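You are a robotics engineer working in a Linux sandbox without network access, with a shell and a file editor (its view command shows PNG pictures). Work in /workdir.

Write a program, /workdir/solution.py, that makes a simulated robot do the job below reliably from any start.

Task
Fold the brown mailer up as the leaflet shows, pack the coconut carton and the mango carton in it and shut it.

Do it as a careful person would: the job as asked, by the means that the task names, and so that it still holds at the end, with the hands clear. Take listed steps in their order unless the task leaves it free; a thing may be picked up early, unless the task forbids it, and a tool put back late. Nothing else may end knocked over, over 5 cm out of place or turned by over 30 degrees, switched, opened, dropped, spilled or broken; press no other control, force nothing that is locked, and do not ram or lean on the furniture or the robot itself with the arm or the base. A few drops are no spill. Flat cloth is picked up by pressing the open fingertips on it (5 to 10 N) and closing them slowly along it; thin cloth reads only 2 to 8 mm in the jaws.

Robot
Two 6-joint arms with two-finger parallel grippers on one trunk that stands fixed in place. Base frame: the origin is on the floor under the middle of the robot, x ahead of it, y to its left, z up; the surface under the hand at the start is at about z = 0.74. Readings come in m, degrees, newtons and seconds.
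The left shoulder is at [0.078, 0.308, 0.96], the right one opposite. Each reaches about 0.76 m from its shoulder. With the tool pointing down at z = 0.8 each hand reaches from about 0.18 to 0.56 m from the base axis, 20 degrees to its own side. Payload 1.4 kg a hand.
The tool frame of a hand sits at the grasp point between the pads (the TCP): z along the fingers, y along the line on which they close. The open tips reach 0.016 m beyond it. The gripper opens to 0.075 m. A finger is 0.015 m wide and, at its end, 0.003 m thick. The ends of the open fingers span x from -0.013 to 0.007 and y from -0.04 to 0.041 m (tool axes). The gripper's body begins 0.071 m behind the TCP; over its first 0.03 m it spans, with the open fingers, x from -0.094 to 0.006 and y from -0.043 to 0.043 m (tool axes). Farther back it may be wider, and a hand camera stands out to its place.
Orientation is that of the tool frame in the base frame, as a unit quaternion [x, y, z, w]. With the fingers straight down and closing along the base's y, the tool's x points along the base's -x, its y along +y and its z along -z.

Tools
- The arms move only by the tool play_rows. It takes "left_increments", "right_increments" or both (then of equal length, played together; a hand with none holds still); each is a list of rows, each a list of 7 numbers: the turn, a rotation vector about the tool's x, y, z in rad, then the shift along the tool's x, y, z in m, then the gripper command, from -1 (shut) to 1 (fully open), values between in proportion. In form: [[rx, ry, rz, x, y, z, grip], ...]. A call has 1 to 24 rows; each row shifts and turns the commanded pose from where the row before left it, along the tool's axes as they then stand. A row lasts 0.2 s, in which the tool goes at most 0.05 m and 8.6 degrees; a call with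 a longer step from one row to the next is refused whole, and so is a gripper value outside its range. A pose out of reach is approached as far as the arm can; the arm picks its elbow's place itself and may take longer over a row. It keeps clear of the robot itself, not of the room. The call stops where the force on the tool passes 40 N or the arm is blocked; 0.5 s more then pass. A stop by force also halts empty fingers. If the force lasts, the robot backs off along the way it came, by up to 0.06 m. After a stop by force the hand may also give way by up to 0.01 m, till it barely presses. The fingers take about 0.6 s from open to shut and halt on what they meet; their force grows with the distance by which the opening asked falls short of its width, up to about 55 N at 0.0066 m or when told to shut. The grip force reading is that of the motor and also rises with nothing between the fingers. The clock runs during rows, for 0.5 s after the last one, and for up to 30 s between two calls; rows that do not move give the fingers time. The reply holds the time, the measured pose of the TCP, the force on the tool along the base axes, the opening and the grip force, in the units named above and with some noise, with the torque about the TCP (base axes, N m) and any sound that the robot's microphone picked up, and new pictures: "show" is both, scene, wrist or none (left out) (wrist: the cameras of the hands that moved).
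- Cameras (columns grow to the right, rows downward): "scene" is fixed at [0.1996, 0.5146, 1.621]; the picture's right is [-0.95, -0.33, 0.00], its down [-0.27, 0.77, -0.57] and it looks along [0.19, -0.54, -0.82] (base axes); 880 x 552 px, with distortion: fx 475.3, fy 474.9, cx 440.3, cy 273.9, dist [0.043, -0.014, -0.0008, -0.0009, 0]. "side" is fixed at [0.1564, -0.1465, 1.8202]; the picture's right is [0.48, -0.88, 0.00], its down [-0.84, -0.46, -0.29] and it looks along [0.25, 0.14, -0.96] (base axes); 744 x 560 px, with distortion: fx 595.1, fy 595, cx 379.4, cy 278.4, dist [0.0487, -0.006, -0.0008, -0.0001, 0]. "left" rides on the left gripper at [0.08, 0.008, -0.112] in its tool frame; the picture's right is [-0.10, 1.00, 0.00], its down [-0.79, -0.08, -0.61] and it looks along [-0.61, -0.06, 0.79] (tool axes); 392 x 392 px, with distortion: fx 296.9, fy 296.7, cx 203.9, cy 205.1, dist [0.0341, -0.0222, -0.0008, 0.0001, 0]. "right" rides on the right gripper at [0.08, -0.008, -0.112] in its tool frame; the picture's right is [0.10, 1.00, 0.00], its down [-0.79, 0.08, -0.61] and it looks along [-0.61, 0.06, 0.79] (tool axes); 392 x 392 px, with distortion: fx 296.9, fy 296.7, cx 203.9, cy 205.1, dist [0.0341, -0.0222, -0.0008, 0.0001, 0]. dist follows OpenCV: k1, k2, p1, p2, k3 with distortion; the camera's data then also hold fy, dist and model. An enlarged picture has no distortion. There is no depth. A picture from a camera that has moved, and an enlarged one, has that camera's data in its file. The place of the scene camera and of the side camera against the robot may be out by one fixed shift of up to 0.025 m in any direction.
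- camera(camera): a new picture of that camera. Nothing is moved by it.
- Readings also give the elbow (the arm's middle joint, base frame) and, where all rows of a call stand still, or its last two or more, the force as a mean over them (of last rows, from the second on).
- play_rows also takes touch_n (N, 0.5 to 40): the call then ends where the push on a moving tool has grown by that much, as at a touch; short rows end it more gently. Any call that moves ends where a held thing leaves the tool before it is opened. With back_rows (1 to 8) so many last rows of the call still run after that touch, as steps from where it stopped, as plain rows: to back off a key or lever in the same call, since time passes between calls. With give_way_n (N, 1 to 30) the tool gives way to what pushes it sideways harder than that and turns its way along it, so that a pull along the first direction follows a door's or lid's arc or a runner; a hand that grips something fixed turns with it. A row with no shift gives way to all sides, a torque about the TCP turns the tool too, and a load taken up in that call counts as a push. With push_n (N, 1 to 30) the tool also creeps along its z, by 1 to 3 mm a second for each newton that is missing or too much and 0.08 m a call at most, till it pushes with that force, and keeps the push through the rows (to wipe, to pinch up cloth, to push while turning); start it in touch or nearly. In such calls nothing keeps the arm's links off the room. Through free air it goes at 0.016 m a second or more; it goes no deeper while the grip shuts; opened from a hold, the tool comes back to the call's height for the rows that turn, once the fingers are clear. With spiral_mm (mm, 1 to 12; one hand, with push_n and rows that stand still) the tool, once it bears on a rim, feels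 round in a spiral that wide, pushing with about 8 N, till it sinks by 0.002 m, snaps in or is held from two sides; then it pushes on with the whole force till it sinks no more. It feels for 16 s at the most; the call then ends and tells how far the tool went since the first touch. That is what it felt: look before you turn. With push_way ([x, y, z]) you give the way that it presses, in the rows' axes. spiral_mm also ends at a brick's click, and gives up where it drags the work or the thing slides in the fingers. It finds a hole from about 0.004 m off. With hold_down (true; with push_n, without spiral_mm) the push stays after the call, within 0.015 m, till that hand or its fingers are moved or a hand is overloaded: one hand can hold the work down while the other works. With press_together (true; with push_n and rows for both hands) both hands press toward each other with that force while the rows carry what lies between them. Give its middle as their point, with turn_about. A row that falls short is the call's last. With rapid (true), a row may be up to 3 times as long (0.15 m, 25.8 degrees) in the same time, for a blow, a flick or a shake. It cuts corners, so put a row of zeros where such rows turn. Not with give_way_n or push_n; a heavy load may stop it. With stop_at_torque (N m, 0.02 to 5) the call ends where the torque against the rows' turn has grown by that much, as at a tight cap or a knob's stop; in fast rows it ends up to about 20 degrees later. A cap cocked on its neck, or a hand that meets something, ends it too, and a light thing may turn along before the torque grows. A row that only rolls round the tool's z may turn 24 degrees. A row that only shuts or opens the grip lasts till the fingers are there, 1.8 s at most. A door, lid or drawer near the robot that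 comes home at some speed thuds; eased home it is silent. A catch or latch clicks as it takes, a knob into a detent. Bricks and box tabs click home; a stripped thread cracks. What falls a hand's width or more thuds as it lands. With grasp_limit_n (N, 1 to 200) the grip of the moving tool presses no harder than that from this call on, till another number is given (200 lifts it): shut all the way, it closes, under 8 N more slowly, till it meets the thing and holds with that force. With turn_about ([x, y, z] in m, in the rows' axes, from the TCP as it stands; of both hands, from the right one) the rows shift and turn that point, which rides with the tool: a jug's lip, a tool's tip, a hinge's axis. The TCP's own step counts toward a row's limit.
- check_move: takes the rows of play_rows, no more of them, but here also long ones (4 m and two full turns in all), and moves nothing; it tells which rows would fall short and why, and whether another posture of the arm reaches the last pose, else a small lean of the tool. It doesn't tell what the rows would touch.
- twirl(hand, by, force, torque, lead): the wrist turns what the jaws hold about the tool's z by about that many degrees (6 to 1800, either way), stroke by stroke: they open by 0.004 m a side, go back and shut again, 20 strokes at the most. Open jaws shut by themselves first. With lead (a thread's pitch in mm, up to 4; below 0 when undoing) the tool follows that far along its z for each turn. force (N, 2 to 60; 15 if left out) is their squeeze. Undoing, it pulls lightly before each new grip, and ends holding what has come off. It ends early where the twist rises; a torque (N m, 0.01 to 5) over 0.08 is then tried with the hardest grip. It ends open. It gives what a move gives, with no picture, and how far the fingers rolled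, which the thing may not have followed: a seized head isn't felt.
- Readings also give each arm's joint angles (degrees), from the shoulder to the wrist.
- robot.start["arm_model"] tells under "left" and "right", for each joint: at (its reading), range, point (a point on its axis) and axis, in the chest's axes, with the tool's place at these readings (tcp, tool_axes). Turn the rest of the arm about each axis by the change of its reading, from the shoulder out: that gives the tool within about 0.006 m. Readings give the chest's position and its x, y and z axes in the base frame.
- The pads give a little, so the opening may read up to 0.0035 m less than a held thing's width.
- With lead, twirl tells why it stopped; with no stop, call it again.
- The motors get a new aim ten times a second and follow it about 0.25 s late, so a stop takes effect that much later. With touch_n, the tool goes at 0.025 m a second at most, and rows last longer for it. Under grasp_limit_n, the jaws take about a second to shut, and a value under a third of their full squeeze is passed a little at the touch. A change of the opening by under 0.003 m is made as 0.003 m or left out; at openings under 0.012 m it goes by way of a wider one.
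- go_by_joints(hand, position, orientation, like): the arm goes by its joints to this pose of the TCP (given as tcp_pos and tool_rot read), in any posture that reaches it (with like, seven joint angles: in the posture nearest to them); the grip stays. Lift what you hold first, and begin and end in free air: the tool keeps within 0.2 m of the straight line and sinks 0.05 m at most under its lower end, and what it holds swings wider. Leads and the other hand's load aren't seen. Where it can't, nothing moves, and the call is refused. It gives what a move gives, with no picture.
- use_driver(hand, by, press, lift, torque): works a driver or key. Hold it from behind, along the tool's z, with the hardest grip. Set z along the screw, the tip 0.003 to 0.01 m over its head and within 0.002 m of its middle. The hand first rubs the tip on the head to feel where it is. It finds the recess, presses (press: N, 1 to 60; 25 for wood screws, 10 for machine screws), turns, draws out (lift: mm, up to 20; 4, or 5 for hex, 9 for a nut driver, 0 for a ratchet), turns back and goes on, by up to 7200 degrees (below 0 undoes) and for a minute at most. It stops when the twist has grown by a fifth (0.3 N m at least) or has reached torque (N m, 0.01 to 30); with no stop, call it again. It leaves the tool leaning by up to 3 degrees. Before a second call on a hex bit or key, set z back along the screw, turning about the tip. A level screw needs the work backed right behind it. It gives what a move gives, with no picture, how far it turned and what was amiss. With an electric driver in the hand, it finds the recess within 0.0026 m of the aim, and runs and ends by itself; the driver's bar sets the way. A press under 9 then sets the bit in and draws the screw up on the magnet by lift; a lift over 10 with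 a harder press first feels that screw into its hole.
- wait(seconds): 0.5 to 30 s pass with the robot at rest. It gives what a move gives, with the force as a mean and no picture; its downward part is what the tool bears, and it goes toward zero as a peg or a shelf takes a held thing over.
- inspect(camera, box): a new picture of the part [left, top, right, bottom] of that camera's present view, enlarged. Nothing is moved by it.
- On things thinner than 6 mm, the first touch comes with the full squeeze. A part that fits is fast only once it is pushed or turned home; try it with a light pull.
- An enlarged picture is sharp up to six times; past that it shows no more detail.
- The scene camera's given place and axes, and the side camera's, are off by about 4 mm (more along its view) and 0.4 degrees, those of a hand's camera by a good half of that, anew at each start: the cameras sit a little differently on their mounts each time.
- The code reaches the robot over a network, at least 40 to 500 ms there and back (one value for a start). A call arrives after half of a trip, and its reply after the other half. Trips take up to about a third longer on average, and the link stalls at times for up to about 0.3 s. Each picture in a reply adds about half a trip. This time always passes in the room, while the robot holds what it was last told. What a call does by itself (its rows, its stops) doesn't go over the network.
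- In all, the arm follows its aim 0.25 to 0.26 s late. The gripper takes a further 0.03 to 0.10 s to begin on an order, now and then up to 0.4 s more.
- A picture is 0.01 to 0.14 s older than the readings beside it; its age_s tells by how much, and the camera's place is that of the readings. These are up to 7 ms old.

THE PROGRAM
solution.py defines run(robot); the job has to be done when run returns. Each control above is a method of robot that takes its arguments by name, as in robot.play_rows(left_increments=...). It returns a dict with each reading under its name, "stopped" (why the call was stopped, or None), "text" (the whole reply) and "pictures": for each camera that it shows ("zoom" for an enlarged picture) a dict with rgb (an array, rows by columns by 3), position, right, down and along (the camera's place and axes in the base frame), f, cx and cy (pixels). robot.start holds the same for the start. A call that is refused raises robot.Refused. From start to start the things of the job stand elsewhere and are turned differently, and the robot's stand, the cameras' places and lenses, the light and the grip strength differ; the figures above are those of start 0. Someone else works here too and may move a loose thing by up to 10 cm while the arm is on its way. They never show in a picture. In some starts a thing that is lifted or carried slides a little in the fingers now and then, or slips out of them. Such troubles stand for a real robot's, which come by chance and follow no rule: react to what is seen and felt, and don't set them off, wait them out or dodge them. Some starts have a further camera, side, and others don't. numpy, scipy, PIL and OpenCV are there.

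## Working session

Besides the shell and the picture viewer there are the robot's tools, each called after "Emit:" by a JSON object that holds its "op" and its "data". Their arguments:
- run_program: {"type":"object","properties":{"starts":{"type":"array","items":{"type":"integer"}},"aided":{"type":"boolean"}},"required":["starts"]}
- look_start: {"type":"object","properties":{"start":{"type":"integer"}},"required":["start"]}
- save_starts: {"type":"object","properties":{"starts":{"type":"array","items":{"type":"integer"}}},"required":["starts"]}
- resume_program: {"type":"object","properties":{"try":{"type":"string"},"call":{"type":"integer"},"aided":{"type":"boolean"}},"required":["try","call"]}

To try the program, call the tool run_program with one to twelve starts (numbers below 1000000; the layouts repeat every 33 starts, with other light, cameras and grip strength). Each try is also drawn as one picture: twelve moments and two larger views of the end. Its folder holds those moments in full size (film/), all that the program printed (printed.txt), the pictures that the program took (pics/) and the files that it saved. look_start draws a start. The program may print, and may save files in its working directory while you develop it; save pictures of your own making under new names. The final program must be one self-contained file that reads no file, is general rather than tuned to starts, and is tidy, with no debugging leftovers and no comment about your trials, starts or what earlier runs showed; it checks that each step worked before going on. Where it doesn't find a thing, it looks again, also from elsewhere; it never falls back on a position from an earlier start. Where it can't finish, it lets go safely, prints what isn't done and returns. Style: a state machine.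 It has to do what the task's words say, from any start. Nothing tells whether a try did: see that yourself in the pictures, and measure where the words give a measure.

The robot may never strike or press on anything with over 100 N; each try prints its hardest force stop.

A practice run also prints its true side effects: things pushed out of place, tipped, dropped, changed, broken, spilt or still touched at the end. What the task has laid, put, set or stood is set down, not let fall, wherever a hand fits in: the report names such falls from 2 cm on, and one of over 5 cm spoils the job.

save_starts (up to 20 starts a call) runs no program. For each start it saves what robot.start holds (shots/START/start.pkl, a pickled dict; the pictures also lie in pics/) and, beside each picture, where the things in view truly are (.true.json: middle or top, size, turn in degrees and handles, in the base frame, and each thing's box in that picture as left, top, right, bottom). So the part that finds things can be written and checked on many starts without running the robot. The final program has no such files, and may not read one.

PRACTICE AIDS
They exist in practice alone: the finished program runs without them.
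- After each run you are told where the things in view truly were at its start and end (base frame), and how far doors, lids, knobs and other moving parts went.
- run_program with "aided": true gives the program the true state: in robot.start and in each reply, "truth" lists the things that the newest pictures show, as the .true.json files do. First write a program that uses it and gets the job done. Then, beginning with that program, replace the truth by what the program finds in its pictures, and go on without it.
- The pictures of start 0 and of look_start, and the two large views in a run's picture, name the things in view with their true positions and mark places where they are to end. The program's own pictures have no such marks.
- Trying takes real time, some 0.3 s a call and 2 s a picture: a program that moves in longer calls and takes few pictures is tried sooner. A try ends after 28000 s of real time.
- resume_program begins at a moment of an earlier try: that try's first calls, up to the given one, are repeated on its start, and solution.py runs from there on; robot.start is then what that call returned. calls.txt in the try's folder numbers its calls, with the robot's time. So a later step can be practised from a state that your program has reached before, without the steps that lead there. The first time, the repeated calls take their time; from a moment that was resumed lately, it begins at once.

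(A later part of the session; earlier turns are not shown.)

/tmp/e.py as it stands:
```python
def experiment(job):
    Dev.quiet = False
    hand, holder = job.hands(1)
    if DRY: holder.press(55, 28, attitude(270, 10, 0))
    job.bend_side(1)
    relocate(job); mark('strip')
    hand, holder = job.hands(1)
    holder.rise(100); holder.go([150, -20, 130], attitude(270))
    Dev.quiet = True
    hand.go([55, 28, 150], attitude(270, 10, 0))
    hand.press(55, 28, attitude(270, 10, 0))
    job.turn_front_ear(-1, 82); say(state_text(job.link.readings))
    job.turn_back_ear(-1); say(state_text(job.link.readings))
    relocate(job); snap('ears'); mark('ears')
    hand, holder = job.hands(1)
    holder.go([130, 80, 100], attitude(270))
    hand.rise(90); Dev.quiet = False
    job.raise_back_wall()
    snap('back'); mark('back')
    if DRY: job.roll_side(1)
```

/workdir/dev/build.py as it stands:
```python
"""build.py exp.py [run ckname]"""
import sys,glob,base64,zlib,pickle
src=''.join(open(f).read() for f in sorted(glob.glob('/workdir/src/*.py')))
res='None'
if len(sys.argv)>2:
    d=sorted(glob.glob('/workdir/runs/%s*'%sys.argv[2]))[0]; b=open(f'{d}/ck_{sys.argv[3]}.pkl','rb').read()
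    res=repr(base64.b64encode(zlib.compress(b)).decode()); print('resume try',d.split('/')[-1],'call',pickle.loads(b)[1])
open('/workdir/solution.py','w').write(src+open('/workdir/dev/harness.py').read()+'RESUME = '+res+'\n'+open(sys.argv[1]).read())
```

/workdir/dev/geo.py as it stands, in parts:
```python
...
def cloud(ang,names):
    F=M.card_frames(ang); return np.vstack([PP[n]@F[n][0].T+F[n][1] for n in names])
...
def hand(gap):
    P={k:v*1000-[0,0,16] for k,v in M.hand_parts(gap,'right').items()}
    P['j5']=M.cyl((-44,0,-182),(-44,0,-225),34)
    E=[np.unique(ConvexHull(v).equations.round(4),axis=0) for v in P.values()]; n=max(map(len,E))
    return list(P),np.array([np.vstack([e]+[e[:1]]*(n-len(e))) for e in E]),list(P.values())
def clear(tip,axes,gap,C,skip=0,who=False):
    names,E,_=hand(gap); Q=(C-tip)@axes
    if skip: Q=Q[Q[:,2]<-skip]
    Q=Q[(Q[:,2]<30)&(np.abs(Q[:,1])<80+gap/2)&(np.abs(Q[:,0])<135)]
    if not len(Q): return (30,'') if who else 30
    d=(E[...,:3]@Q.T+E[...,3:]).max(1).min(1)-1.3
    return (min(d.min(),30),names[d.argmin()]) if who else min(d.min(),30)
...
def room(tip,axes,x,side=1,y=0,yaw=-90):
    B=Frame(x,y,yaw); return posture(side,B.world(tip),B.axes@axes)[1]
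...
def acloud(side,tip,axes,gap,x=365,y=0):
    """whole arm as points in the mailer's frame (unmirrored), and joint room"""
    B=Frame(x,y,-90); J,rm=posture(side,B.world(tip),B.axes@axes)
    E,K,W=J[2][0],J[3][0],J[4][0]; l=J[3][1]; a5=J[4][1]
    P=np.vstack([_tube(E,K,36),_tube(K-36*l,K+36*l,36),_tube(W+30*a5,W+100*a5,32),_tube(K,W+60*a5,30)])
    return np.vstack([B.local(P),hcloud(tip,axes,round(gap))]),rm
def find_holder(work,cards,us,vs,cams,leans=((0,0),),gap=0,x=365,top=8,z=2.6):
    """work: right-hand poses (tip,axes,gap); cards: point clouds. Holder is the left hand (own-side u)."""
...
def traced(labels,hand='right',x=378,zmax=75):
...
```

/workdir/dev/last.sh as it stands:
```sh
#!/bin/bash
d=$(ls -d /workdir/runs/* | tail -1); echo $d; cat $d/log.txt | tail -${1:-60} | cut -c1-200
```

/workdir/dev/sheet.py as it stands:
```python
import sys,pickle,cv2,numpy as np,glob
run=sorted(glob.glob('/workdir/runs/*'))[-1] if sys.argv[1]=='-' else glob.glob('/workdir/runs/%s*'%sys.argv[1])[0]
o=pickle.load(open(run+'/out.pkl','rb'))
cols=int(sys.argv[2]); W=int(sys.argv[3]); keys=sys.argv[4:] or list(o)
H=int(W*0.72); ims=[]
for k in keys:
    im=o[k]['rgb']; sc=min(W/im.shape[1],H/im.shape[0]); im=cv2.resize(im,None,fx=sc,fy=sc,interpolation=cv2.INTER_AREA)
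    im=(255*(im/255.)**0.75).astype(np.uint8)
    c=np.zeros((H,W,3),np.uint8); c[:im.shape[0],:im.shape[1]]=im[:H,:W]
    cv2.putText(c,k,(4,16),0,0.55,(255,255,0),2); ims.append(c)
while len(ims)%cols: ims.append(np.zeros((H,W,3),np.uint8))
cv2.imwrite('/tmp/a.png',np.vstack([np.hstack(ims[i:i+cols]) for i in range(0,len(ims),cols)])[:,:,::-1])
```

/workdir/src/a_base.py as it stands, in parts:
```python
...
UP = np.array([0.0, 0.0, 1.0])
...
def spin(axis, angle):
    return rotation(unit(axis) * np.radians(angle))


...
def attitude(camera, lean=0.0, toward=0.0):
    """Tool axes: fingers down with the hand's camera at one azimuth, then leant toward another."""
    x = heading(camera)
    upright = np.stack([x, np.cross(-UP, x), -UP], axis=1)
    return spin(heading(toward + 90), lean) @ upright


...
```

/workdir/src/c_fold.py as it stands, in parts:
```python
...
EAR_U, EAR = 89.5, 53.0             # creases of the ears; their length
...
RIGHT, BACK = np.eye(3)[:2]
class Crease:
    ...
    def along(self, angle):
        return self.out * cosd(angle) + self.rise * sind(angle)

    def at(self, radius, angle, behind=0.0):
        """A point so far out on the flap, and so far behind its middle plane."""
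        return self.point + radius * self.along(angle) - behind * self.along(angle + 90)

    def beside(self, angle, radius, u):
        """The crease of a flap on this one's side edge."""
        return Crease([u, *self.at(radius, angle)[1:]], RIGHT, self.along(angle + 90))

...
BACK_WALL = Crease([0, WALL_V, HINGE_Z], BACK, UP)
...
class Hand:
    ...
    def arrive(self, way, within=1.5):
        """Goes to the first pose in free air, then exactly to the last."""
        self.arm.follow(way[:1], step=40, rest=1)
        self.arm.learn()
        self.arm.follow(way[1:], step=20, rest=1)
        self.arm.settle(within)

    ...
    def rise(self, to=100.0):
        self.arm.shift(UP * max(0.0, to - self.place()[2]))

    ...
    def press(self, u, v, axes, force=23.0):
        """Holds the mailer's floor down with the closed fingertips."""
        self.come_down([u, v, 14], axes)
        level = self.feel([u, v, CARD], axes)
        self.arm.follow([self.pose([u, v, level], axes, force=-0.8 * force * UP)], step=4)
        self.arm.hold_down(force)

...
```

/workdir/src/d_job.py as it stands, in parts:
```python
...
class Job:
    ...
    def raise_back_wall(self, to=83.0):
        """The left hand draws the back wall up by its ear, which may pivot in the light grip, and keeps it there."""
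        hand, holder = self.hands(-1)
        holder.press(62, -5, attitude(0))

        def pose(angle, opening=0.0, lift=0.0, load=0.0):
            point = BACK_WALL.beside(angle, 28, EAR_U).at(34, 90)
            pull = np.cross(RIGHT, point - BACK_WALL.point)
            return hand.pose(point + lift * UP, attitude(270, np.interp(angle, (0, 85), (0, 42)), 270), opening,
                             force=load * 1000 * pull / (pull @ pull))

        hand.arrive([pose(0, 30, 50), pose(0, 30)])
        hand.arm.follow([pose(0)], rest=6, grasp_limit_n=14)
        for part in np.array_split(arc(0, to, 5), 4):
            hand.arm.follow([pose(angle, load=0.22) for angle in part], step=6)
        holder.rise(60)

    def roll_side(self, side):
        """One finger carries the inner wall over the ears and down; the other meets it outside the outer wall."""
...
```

```bash
cd /workdir; cat > /tmp/h.py <<'E'
exec(open('/workdir/dev/geo.py').read())
def left(angle,ear,lean,rho=28,r=34):
    c=BACK_WALL.beside(angle,rho,EAR_U); p=c.at(r,ear)
    A=spin(BACK_WALL.along(angle),90-ear)@attitude(270,lean,270)
    if A[:,1]@np.cross(c.along(ear),BACK_WALL.along(angle))>-0.99 and A[:,1]@np.cross(c.along(ear),BACK_WALL.along(angle))<0.99: A=spin(BACK_WALL.along(angle),ear-90)@attitude(270,lean,270)
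    return p,A,0
def mir(p,A,g): return p*[-1,1,1],np.diag([-1,1,1])@A@np.diag([1,-1,1]),g
roll=traced(['back'],zmax=125)
T=cKDTree(np.vstack([acloud(1,*w,378)[0] for w in roll[2:]]))
for ear in (90,78,66):
  for lean in (25,35,45,55):
    w=left(84,ear,lean); P,rm=acloud(-1,*mir(*w),378)
    print('ear',ear,'lean',lean,'hands',round(T.query(P)[0].min()),'room',round(rm),'lid',round(clear(*w,cloud({'back':88},['back','lid','wR','tuck']))),'front',round(clear(*w,cloud({'front':85,'feR':90},['front','feR']))),w[1][:,2].round(2))
for ear in (90,70):
  way=[left(a,ear,np.interp(a,(0,85),(0,42))) for a in range(0,86,12)]
  print(ear,[round(room(*w[:2],378)) for w in way])
  find_holder(way,[cloud({'back':a},['back','lid','wL','tuck']) for a in (60,86)]+[cloud({'front':85,'feL':88,'outL':56,'topL':8,'inL':8},['front','feL','outL','inL'])],(40,55,70),(-30,-15,0,15),(270,300,330,0,30),((0,0),(12,0),(24,0),(15,270),(28,270),(20,315),(30,315)),x=378,top=6)
E
python /tmp/h.py
```

```text
ear 90 lean 25 hands 27 room 61 lid -13 front 15 [ 0.   0.4 -0.9]
ear 90 lean 35 hands 6 room 51 lid -2 front 9 [ 0.   0.6 -0.8]
ear 90 lean 45 hands 7 room 42 lid 6 front 3 [ 0.   0.7 -0.7]
ear 90 lean 55 hands 28 room 34 lid 26 front -1 [ 0.   0.8 -0.6]
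ear 78 lean 25 hands 46 room 58 lid -17 front 14 [-0.1  0.4 -0.9]
ear 78 lean 35 hands 33 room 46 lid -5 front 8 [-0.1  0.6 -0.8]
ear 78 lean 45 hands 35 room 36 lid 7 front 2 [-0.2  0.7 -0.7]
ear 78 lean 55 hands 58 room 28 lid 21 front -2 [-0.2  0.8 -0.6]
ear 66 lean 25 hands 68 room 56 lid -20 front 18 [-0.2  0.4 -0.9]
ear 66 lean 35 hands 64 room 44 lid -10 front 16 [-0.3  0.5 -0.8]
ear 66 lean 45 hands 70 room 34 lid 1 front 13 [-0.3  0.6 -0.7]
ear 66 lean 55 hands 89 room 25 lid 14 front 7 [-0.4  0.7 -0.6]
90 [19, 33, 47, 57, 67, 60, 52, 45]
hands 21 card 4 room 65 | u 40 v -30 cam 330 lean 24 to 0
hands 12 card 3 room 59 | u 55 v -30 cam 330 lean 12 to 0
hands 22 card 3 room 35 | u 70 v 15 cam 30 lean 12 to 0
hands 25 card 2 room 56 | u 40 v -30 cam 270 lean 20 to 315
hands 8 card 2 room 57 | u 55 v 0 cam 0 lean 12 to 0
hands 7 card 2 room 59 | u 55 v -15 cam 0 lean 12 to 0
70 [37, 51, 61, 69, 60, 52, 44, 38]
hands 23 card 6 room 64 | u 40 v -30 cam 270 lean 15 to 270
hands 37 card 5 room 64 | u 55 v -30 cam 270 lean 15 to 270
hands 40 card 4 room 65 | u 40 v -30 cam 330 lean 24 to 0
hands 24 card 3 room 58 | u 40 v -30 cam 330 lean 12 to 0
hands 9 card 7 room 46 | u 70 v 0 cam 0 lean 0 to 0
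hands 9 card 3 room 39 | u 70 v 15 cam 30 lean 0 to 0
```

```bash
cd /workdir; python - <<'E'
s=open('src/d_job.py').read()
i=s.index("        holder.press(62, -5, attitude(0))"); j=s.index("        hand.arrive([pose(0, 30, 50)")
s=s[:i]+'''
        def pose(angle, opening=0.0, lift=0.0, load=0.0, ear=76):
            point = BACK_WALL.beside(angle, 34, EAR_U).at(41, ear)
            pull = np.cross(RIGHT, point - BACK_WALL.point)
            axes = spin(BACK_WALL.along(angle), 90 - ear) @ attitude(270, np.interp(angle, (0, 80), (0, 47)), 270)
            return hand.pose(point + lift * UP, axes, opening, force=load * 1000 * pull / (pull @ pull))

'''+s[j:]
s=s.replace("hand.arrive([pose(0, 30, 50), pose(0, 30)])","hand.arrive([pose(0, 34, 50, ear=82), pose(0, 34, ear=82)])")
s=s.replace("        holder.rise(60)\n\n    def roll_side","        holder.rise(90)\n\n    def roll_side")
open('src/d_job.py','w').write(s)
E
sed -i 's/hand.go(\[55, 28, 150\], attitude(270, 10, 0))/hand.go([55, -24, 150], attitude(270, 14, 270))/; s/hand.press(55, 28, attitude(270, 10, 0))/hand.press(55, -24, attitude(270, 14, 270))/; s/hand.rise(90); //' /tmp/e.py; python dev/build.py /tmp/e.py 038 be; python dev/dry.py | grep -v TABLE
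```

```text
resume try 038_start32 call 238
-- strip
-- ears
-- back
calls 67 time 130
```

Emit:
{"op": "resume_program", "data": {"try": "038_start32", "call": 238, "aided": true}}

```text
start 32: the program ran to its end; ended at 687 s after 69 calls; force stops 0; side effects: mailer left back ear is still touched; picture: runs/039_start32/film.png
truly, at the start (base frame, m): brown mailer middle [0.347, -0.007, 0.741], turned -97.0 degrees; coconut carton middle [0.411, 0.362, 0.75], turned -127.0 degrees; brown mailer inside top [0.351, -0.007, 0.743], turned -97.0 degrees; mango carton middle [0.432, -0.413, 0.75], turned 156.0 degrees; brown mailer left inner wall middle [0.369, 0.186, 0.741], turned to 0.0 degrees (shut 90.0, open 0.0); brown mailer left wall top middle [0.365, 0.152, 0.741], turned to 0.0 degrees (shut 90.0, open 0.0); brown mailer right inner wall middle [0.325, -0.2, 0.741], turned to 0.0 degrees (shut 90.0, open 0.0); brown mailer right wall top middle [0.329, -0.166, 0.741], turned to 0.0 degrees (shut 90.0, open 0.0); brown mailer left outer wall middle [0.361, 0.117, 0.741], turned to -0.0 degrees (shut 90.0, open 0.0); brown mailer right outer wall middle [0.333, -0.131, 0.741], turned to -0.0 degrees (shut 90.0, open 0.0); brown mailer right back ear middle [0.42, -0.131, 0.741], turned to 0.0 degrees (shut 90.0, open 0.0); brown mailer left front ear middle [0.274, 0.117, 0.741], turned to -0.0 degrees (shut 90.0, open 0.0); brown mailer left back ear middle [0.446, 0.097, 0.741], turned to 0.0 degrees (shut 90.0, open 0.0); brown mailer right front ear middle [0.248, -0.111, 0.741], turned to -0.0 degrees (shut 90.0, open 0.0); brown mailer right lid wing middle [0.509, -0.131, 0.741], turned to 0.0 degrees (shut 90.0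, open 0.0); brown mailer back wall middle [0.435, -0.017, 0.741], turned to -0.0 degrees (shut 90.0, open 0.0)
truly, at the end (base frame, m): brown mailer middle [0.361, 0.006, 0.741], turned -99.0 degrees; coconut carton middle [0.411, 0.362, 0.75], turned -127.0 degrees; brown mailer inside top [0.365, 0.006, 0.743], turned -99.0 degrees; mango carton middle [0.433, -0.414, 0.75], turned 156.0 degrees; brown mailer left back ear middle [0.434, 0.088, 0.781], turned to 83.7 degrees (shut 90.0, open 0.0); brown mailer left outer wall middle [0.381, 0.13, 0.742], turned to 0.0 degrees (shut 90.0, open 0.0); brown mailer left front ear middle [0.341, 0.1, 0.775], turned to 90.5 degrees (shut 90.0, open 0.0); brown mailer right front ear middle [0.311, -0.078, 0.775], turned to 87.8 degrees (shut 90.0, open 0.0); brown mailer left wall top middle [0.387, 0.164, 0.742], turned to -0.1 degrees (shut 90.0, open 0.0); brown mailer right back ear middle [0.404, -0.093, 0.781], turned to 87.0 degrees (shut 90.0, open 0.0); brown mailer left lid wing middle [0.512, 0.088, 0.829], turned to 0.6 degrees (shut 90.0, open 0.0); brown mailer back wall middle [0.438, -0.006, 0.765], turned to 47.7 degrees (shut 90.0, open 0.0); brown mailer front wall middle [0.302, 0.016, 0.772], turned to 82.9 degrees (shut 90.0, open 0.0); brown mailer left inner wall middle [0.393, 0.198, 0.742], turned to 0.0 degrees (shut 90.0, open 0.0); brown mailer right outer wall middle [0.341, -0.117, 0.742], turned to 0.1 degrees (shut 90.0, open 0.0); brown mailer lid middle [0.495, -0.016, 0.829], turned to -0.0 degrees (shut 90.0, open 0.0)
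truly, parts that move: brown mailer left inner wall turns from 90 (shut) to 0 (open) degrees: 0 at the start, 0 to 0 on the way, 0 at the end; brown mailer left wall top turns from 90 (shut) to 0 (open) degrees: 0 at the start, -0.1 to 0 on the way, -0.1 at the end; brown mailer right inner wall turns from 90 (shut) to 0 (open) degrees: 0 at the start, -0.1 to 12.2 on the way, -0.1 at the end; brown mailer right wall top turns from 90 (shut) to 0 (open) degrees: 0 at the start, -0.2 to 12.2 on the way, -0.2 at the end; brown mailer left outer wall turns from 90 (shut) to 0 (open) degrees: -0 at the start, -0 to 0.3 on the way, 0 at the end; brown mailer right outer wall turns from 90 (shut) to 0 (open) degrees: -0 at the start, -0 to 0.2 on the way, 0.1 at the end; brown mailer right back ear turns from 90 (shut) to 0 (open) degrees: 0 at the start, 0 to 147.8 on the way, 87 at the end; brown mailer left front ear turns from 90 (shut) to 0 (open) degrees: -0 at the start, -9.8 to 153.7 on the way, 90.5 at the end
```

```bash
cd /workdir; dev/last.sh 70; python dev/sheet.py - 2 600
```

```text
/workdir/runs/039_start32
#239 539s r tip 214 -10 99 |e 1 -10 -3 |F -0 2 -0 |g 32 |O -2 -1 25  [381 -4 1 -91/0] feL=-10 feR=88 front=80
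#240 540s r tip 213 -7 43 |e -2 -7 -1 |F 1 -0 1 |g 32 |O 1 -0 24  
#241 542s r tip 215 -0 16 |e -1 -0 1 |F 0 -2 1 |g 32 |O -0 -0 23  [381 -4 1 -91/0] beR=87 feL=-10 feR=88 front=80
#242 544s r tip 215 1 4 |e -1 1 5 |F 0 0 12 |g 32 |O -1 0 23  
#243 550s r tip 200 0 29 |e 21 0 -3 |F 7 1 0 |g 33 |O 0 1 24  [381 -4 1 -91/0] beR=87 feL=-10 feR=88 front=80 inR=12 topR=12
#244 551s r tip 200 0 29 |e 21 0 -3 |F 6 1 0 |g 33 |O 0 -0 24  
#245 553s r tip 224 1 18 |e 1 1 -0 |F 1 -0 1 |g 32 |O -2 0 24  [381 -4 1 -91/0] feL=-10 feR=88 front=80
#246 555s r tip 223 1 25 |e -4 1 -2 |F -1 -2 -0 |g 32 |O -1 0 24  
#250 561s r tip 227 1 16 |e 0 1 5 |F -1 -2 3 |g 32 |O 0 -0 25  
#251 565s r tip 193 0 57 |e 4 0 -1 |F 0 -1 -0 |g 32 |O -0 -0 24  [380 1 1 -92/0] beR=87 feL=-10 feR=88 front=80
#252 568s r tip 160 2 97 |e 8 2 -3 |F 1 0 -1 |g 32 |O -1 0 24  
#253 570s r tip 107 4 119 |e 10 4 3 |F 0 -2 0 |g 32 |O -1 0 24  
#254 572s r tip 68 6 117 |e 13 6 3 |F 1 -3 -0 |g 32 |O -1 -1 24  
#256 582s r tip 166 1 94 |e 8 1 -1 |F -0 -1 2 |g 32 |O -2 0 24  
#257 583s r tip 165 5 134 |e 7 5 -2 |F -0 0 -1 |g 32 |O -2 0 24  [380 1 1 -92/0] feL=-10 feR=88 front=80
== ck strip call 258
#259 586s l tip -63 38 99 |e 1 4 -1 |F 0 -1 -2 |g 0  [381 1 2 -92/0] beR=87 feL=-10 feR=88 front=80
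#260 588s l tip -150 -20 133 |e -0 -0 3 |F 1 3 0 |g 0  
[381 1 1 -92/0] beR=87 feL=91 feR=88 front=83
[381 0 1 -93/0] beL=95 beR=87 feL=91 feR=88 front=83
snap ears [381 0 1 -93/0] beL=95 beR=87 feL=91 feR=88 front=83
== ck ears call 297
#299 672s l tip -93 88 88 |e 3 -2 -4 |F -2 -4 -1 |g 34 |O 1 0 23  [381 1 1 -93/0] beL=95 beR=87 feL=91 feR=88 front=83
#300 674s l tip -94 91 43 |e 1 0 1 |F 1 -1 1 |g 34 |O 1 -0 24  
#301 676s l tip -98 95 43 |e 1 4 2 |F -1 -3 0 |g 2 |O 2 1 23  [381 0 1 -93/0] beL=76 beR=87 feL=91 feR=88 front=83
#302 679s l tip -99 79 50 |e -1 19 0 |F -2 5 -1 |g 3 |O 2 0 25  [379 2 1 -91/0] back=12 beL=77 beR=87 feL=91 feR=88 front=83
#303 681s l tip -100 61 54 |e -1 25 7 |F -2 6 1 |g 4 |O 1 0 22  [377 3 1 -90/0] back=27 beL=78 beR=87 feL=91 feR=88 front=83
#304 683s l tip -99 48 55 |e 1 28 15 |F -5 3 9 |g 4 |O 1 1 24  [377 3 1 -90/0] back=40 beL=79 beR=87 feL=91 feR=88 front=83
#305 685s l tip -97 40 52 |e 5 33 24 |F -5 -1 16 |g 5 |O 1 0 22  [377 3 1 -90/0] back=47 beL=82 beR=87 feL=91 feR=88 front=83
#306 687s r tip 61 -31 94 |e 0 1 4 |F 0 -0 -2 |g 0 |O -3 0 10  [361 6 1 -99/0] back=48 beL=84 beR=87 feL=90 feR=88 front=83
snap back [361 6 1 -99/0] back=48 beL=84 beR=87 feL=90 feR=88 front=83
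== ck back call 307
```

View /tmp/a.png

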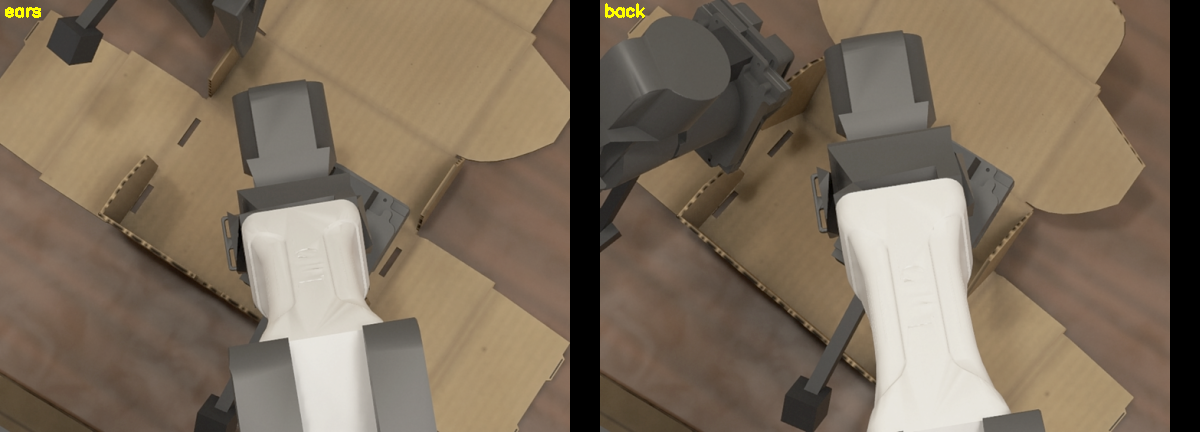

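```bash
cd /workdir; ls; wc -l src/*.py dev/*.py; cat src/a_base.py
```

```text
dev
pics
runs
shots
solution.py
src
start0
  305 src/a_base.py
  200 src/b_see.py
  123 src/c_fold.py
  197 src/d_job.py
    8 dev/build.py
   51 dev/dry.py
   89 dev/geo.py
  119 dev/harness.py
  104 dev/lib0.py
  110 dev/model.py
   12 dev/sheet.py
   18 dev/util.py
   69 dev/wfit.py
 1405 total
"""Fold a roll-end mailer from its flat blank, pack two cartons in it and shut it.

Lengths are in mm and angles in degrees. "World" is the base frame with z counted
from the table top. The mailer's own frame has u to its right, v toward its lid, z up.
"""
import cv2
import numpy as np
from scipy.ndimage import map_coordinates
from scipy.optimize import least_squares
from scipy.spatial.transform import Rotation

TABLE = np.array([0.0, 0.0, 740.0])
UP = np.array([0.0, 0.0, 1.0])
FINGER = 16.0           # fingertips beyond the TCP
OPEN = 75.0             # widest opening of the jaws


class Failed(Exception):
    """A step could not be done."""


# ---------------------------------------------------------------- geometry

def sind(a):
    return np.sin(np.radians(a))


def cosd(a):
    return np.cos(np.radians(a))


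def wrap(a):
    return (a + 180.0) % 360.0 - 180.0


def unit(v):
    v = np.asarray(v, float)
    return v / np.linalg.norm(v)


def rotation(vector):
    return Rotation.from_rotvec(vector).as_matrix()


def rotvec(matrix):
    return Rotation.from_matrix(matrix).as_rotvec()


def spin(axis, angle):
    return rotation(unit(axis) * np.radians(angle))


def heading(azimuth):
    return np.array([cosd(azimuth), sind(azimuth), 0.0])


def attitude(camera, lean=0.0, toward=0.0):
    """Tool axes: fingers down with the hand's camera at one azimuth, then leant toward another."""
    x = heading(camera)
    upright = np.stack([x, np.cross(-UP, x), -UP], axis=1)
    return spin(heading(toward + 90), lean) @ upright


class Frame:
    """A place on the table and a turn about the vertical."""

    def __init__(self, x, y, yaw):
        self.x, self.y, self.yaw = float(x), float(y), float(wrap(yaw))
        self.origin = np.array([self.x, self.y, 0.0])
        self.axes = spin(UP, yaw)

    def world(self, points):
        return self.origin + np.asarray(points, float) @ self.axes.T

    def local(self, points):
        return (np.asarray(points, float) - self.origin) @ self.axes


# ---------------------------------------------------------------- arms

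JOINT_RANGE = np.array([[-148, 173], [-88, 118], [2, 175], [-88, 88], [2, 178], [-118, 118]], float)
JOINT_FRICTION = np.radians([0.1, 0.2, 0.15, 0.5, 0.35, 0.5])
JOINT_STIFFNESS = np.array([350, 500, 500, 17, 11, 8.0])    # N m per rad
STIFFNESS = 1.8         # N per mm that a hand is commanded into the table
LINK_MASS = (1.0, 0.9, 0.45, 0.35, 0.7)
LENS = np.array([80.0, 0.0, -128.0])    # hand camera from the fingertips, tool axes
# Spread of the unknowns in an arm's error model: joint offsets, sag of four joints under
# their load, shift and tilt of the arm's mount, turn and shift of the camera's mount.
ARM_SPREAD = np.array([0.05] * 6 + [0.002, 0.002, 0.015, 0.02] + [10, 6, 5] + [0.012] * 2
                      + [0.006] * 3 + [2.0] * 3)
ARM_TERMS = 15


def posture(side, tip, axes):
    """The joints (point, axis) of an arm that holds this pose, and its room to the nearest limit."""
    upper, fore = 264.0, 252.2
    base = np.array([60.0, -300.0 * side, 220.0])
    along = axes[:, 2]
    wrist = tip - axes @ [44.0, 0.0, 165.7 + FINGER]
    azimuth = np.degrees(np.arctan2(*(wrist - base)[1::-1]))
    out, across = heading(azimuth), heading(azimuth + 90)

    def ray(angle):
        return out * sind(angle) + UP * cosd(angle)

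    pitch = np.degrees(np.arctan2(along @ out, along[2])) % 360
    zero_x = np.cross(across, ray(pitch))
    roll = np.degrees(np.arctan2(axes[:, 0] @ np.cross(along, zero_x), axes[:, 0] @ zero_x))
    shoulder, knuckle = base + 20 * out, wrist - 74 * ray(pitch)
    span = knuckle - shoulder
    reach = np.linalg.norm(span)
    bend = np.degrees(np.arccos(np.clip((reach ** 2 - upper ** 2 - fore ** 2) / (2 * upper * fore), -1, 1)))
    lift = np.degrees(np.arctan2(span @ out, span[2]) - np.arctan2(fore * sind(bend), upper + fore * cosd(bend)))
    angles = np.array([azimuth * side, lift, bend + 13.8, pitch - lift - bend - 13.8,
                       np.degrees(np.arccos(np.clip(along @ across, -1, 1))), roll])
    room = min((angles - JOINT_RANGE[:, 0]).min(), (JOINT_RANGE[:, 1] - angles).min(),
               (upper + fore - reach) / 2)
    joints = [(base, UP), (shoulder, across), (shoulder + upper * ray(lift), across),
              (knuckle, across), (wrist, ray(pitch - 90)), (wrist, along)]
    return joints, room


def error_terms(side, tip, axes):
    """How each unknown of the error model turns (rad) and shifts the hand at its fingertips."""
    joints, _ = posture(side, tip, axes)

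    def twist(point, axis):
        return np.r_[axis, np.cross(axis, tip - point)]

    points = [point for point, _ in joints[1:5]]
    centres = [(a + b) / 2 for a, b in zip(points, points[1:])] + [points[3], points[3] + 70 * axes[:, 2]]
    terms = [twist(*joint) for joint in joints]
    for j in range(1, 5):
        point, axis = joints[j]
        load = sum(np.cross(c - point, -9.8e-3 * m * UP) @ axis
                   for m, c in list(zip(LINK_MASS, centres))[j - 1:])
        terms.append(terms[j] * load)
    terms += [np.r_[0, 0, 0, e] for e in np.eye(3)]
    terms += [twist(joints[0][0], e) for e in np.eye(3)[:2]]
    terms += [twist(tip + axes @ LENS, e) for e in axes.T]
    terms += [np.r_[0, 0, 0, e] for e in axes.T]
    return np.array(terms).T


def difference(pose, other):
    """The turn (rad) and shift that take one pose (tip, axes) to another."""
    return np.r_[rotvec(other[1] @ pose[1].T), other[0] - pose[0]]


def displaced(pose, change):
    return pose[0] + change[3:], rotation(change[:3]) @ pose[1]


class Link:
    """The robot and its latest readings."""

    def __init__(self, robot):
        self.robot = robot
        self.readings = dict(robot.start)

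    def call(self, name, **arguments):
        reply = getattr(self.robot, name)(**arguments)
        self.readings.update(reply)
        return reply

    def play(self, rows, **options):
        """Plays each arm's rows together; tells whether they were stopped."""
        for first in range(0, len(next(iter(rows.values()))), 24):
            reply = self.call("play_rows", **options,
                              **{arm.name + "_increments": each[first:first + 24] for arm, each in rows.items()})
            for arm in rows:
                if reply["stopped"] or arm.name + " hand out of reach" in reply["text"]:
                    arm.stay()
                    return True
        return False


class Arm:
    """One arm, moved by the true place of the point between its fingertips.

    The aim is the pose that it should read. The pose sent leads the aim by what each
    soft joint loses: a steady part, learnt in free air, and its friction."""

    def __init__(self, link, name):
        self.link, self.name = link, name
        self.side = 1 if name == "right" else -1
        self.model = np.zeros(len(ARM_SPREAD))
        self.steady, self.friction = np.zeros(6), np.zeros(6)
        self.aim = self.sent = self.reading()
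        self.opening = self.gap()

    def reading(self):
        axes = Rotation.from_quat(self.link.readings[self.name + "_tool_rot"]).as_matrix()
        tcp = np.array(self.link.readings[self.name + "_tcp_pos"]) * 1000 - TABLE
        return tcp + FINGER * axes[:, 2], axes

    def gap(self):
        return self.link.readings[self.name + "_finger_gap"] * 1000

    def force(self):
        return np.array(self.link.readings[self.name + "_contact_force"])

    def error(self, pose):
        return error_terms(self.side, *pose)[:, :ARM_TERMS] @ self.model[:ARM_TERMS]

    def as_read(self, pose):
        return displaced(pose, -self.error(displaced(pose, -self.error(pose))))

    def pose(self):
        return displaced(self.reading(), self.error(self.reading()))

    def target(self):
        return displaced(self.aim, self.error(self.aim))

    def exerting(self, tip, axes, force):
        """The pose to aim at so that the fingertips, pushing with this force, come to lie here."""
        joints = error_terms(self.side, tip, axes)[:, :6]
        return displaced((tip, axes), joints @ (force @ joints[3:] / 1000 / JOINT_STIFFNESS))

    def room(self, tip, axes):
        return posture(self.side, *self.as_read((tip, axes)))[1]

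    def stay(self):
        """Takes the pose where the arm has stopped as its aim."""
        self.aim = self.sent = self.reading()
        self.steady[:] = 0

    def stay_on_line(self, aim, sent, way, beyond=0.0):
        """The robot has ended a move along a line by itself, with its command so far beyond the hand."""
        tip = self.reading()[0]
        self.aim = aim[0] + way * ((tip - aim[0]) @ way), aim[1]
        self.sent = sent[0] + way * ((tip - sent[0]) @ way + beyond), sent[1]
        joints = error_terms(self.side, *self.aim)[:, :6]
        self.steady = np.linalg.solve(joints, difference(self.aim, (self.sent[0] - beyond * way, sent[1]))) - self.friction

    def lead(self, step):
        self.friction = np.clip(self.friction + 6 * step, -JOINT_FRICTION, JOINT_FRICTION)

    def learn(self):
        """In free air, adds what lies between the hand and its aim to the steady lead."""
        step = 0.85 * np.linalg.solve(error_terms(self.side, *self.aim)[:, :6], difference(self.reading(), self.aim))
        self.steady += step
        self.lead(step)

    def row(self, aim):
        joints = error_terms(self.side, *aim)[:, :6]
        self.lead(np.linalg.solve(joints, difference(self.aim, aim)))
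        change = difference(self.sent, displaced(aim, joints @ (self.steady + self.friction)))
        change /= max(1.0, np.linalg.norm(change[:3]) / 0.145, np.linalg.norm(change[3:]) / 47)
        (tip, axes), (next_tip, next_axes) = self.sent, displaced(self.sent, change)
        self.aim, self.sent = aim, (next_tip, next_axes)
        shift = axes.T @ (next_tip - tip - FINGER * (next_axes[:, 2] - axes[:, 2])) / 1000
        grip = np.clip(2 * self.opening / OPEN - 1, -1, 1)
        return [float(value) for value in (*rotvec(axes.T @ next_axes), *shift, grip)]

    def rows(self, way, step, count=None):
        """Rows through the poses (tip, axes, opening) of a way, at most step mm each."""
        rows = []
        pose = self.target()
        for *next_pose, opening in way:
            change, first = difference(pose, next_pose), self.opening
            parts = count or int(max(np.linalg.norm(change[3:]) / step, np.linalg.norm(change[:3]) / 0.12) + 0.999) or 1
            for share in np.arange(1, parts + 1) / parts:
                self.opening = first + share * (opening - first)
                rows.append(self.row(self.as_read(displaced(pose, share * change))))
            pose = next_pose
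        return rows

    def rest_rows(self, count):
        return [self.row(self.aim) for _ in range(count)]

    def play(self, rows, **options):
        return self.link.play({self: rows}, **options)

    def follow(self, way, step=30.0, rest=0, **options):
        return self.play(self.rows(way, step) + self.rest_rows(rest), **options)

    def move(self, tip=None, axes=None, opening=None, **options):
        now_tip, now_axes = self.target()
        return self.follow([(now_tip if tip is None else np.asarray(tip, float),
                             now_axes if axes is None else axes,
                             self.opening if opening is None else opening)], **options)

    def shift(self, by, **options):
        return self.move(self.target()[0] + by, **options)

    def settle(self, within=1.2):
        for _ in range(3):
            miss = difference(self.reading(), self.aim)
            if np.linalg.norm(miss[3:]) < within and np.linalg.norm(miss[:3]) < 0.015:
                break
            self.learn()
            self.play(self.rest_rows(2))

    def touch(self, by, force=4.0):
        """Goes slowly by so much, or until it meets something."""
        aim, sent = self.aim, self.sent
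        met = self.shift(by, step=5.0, touch_n=force)
        if met:
            self.stay_on_line(aim, sent, unit(by))
        return met

    def hold_down(self, force):
        self.play(self.rest_rows(5), push_n=force, hold_down=True, push_way=(-self.sent[1][2]).tolist())
        self.stay_on_line(self.aim, self.sent, -UP, force / STIFFNESS)
```

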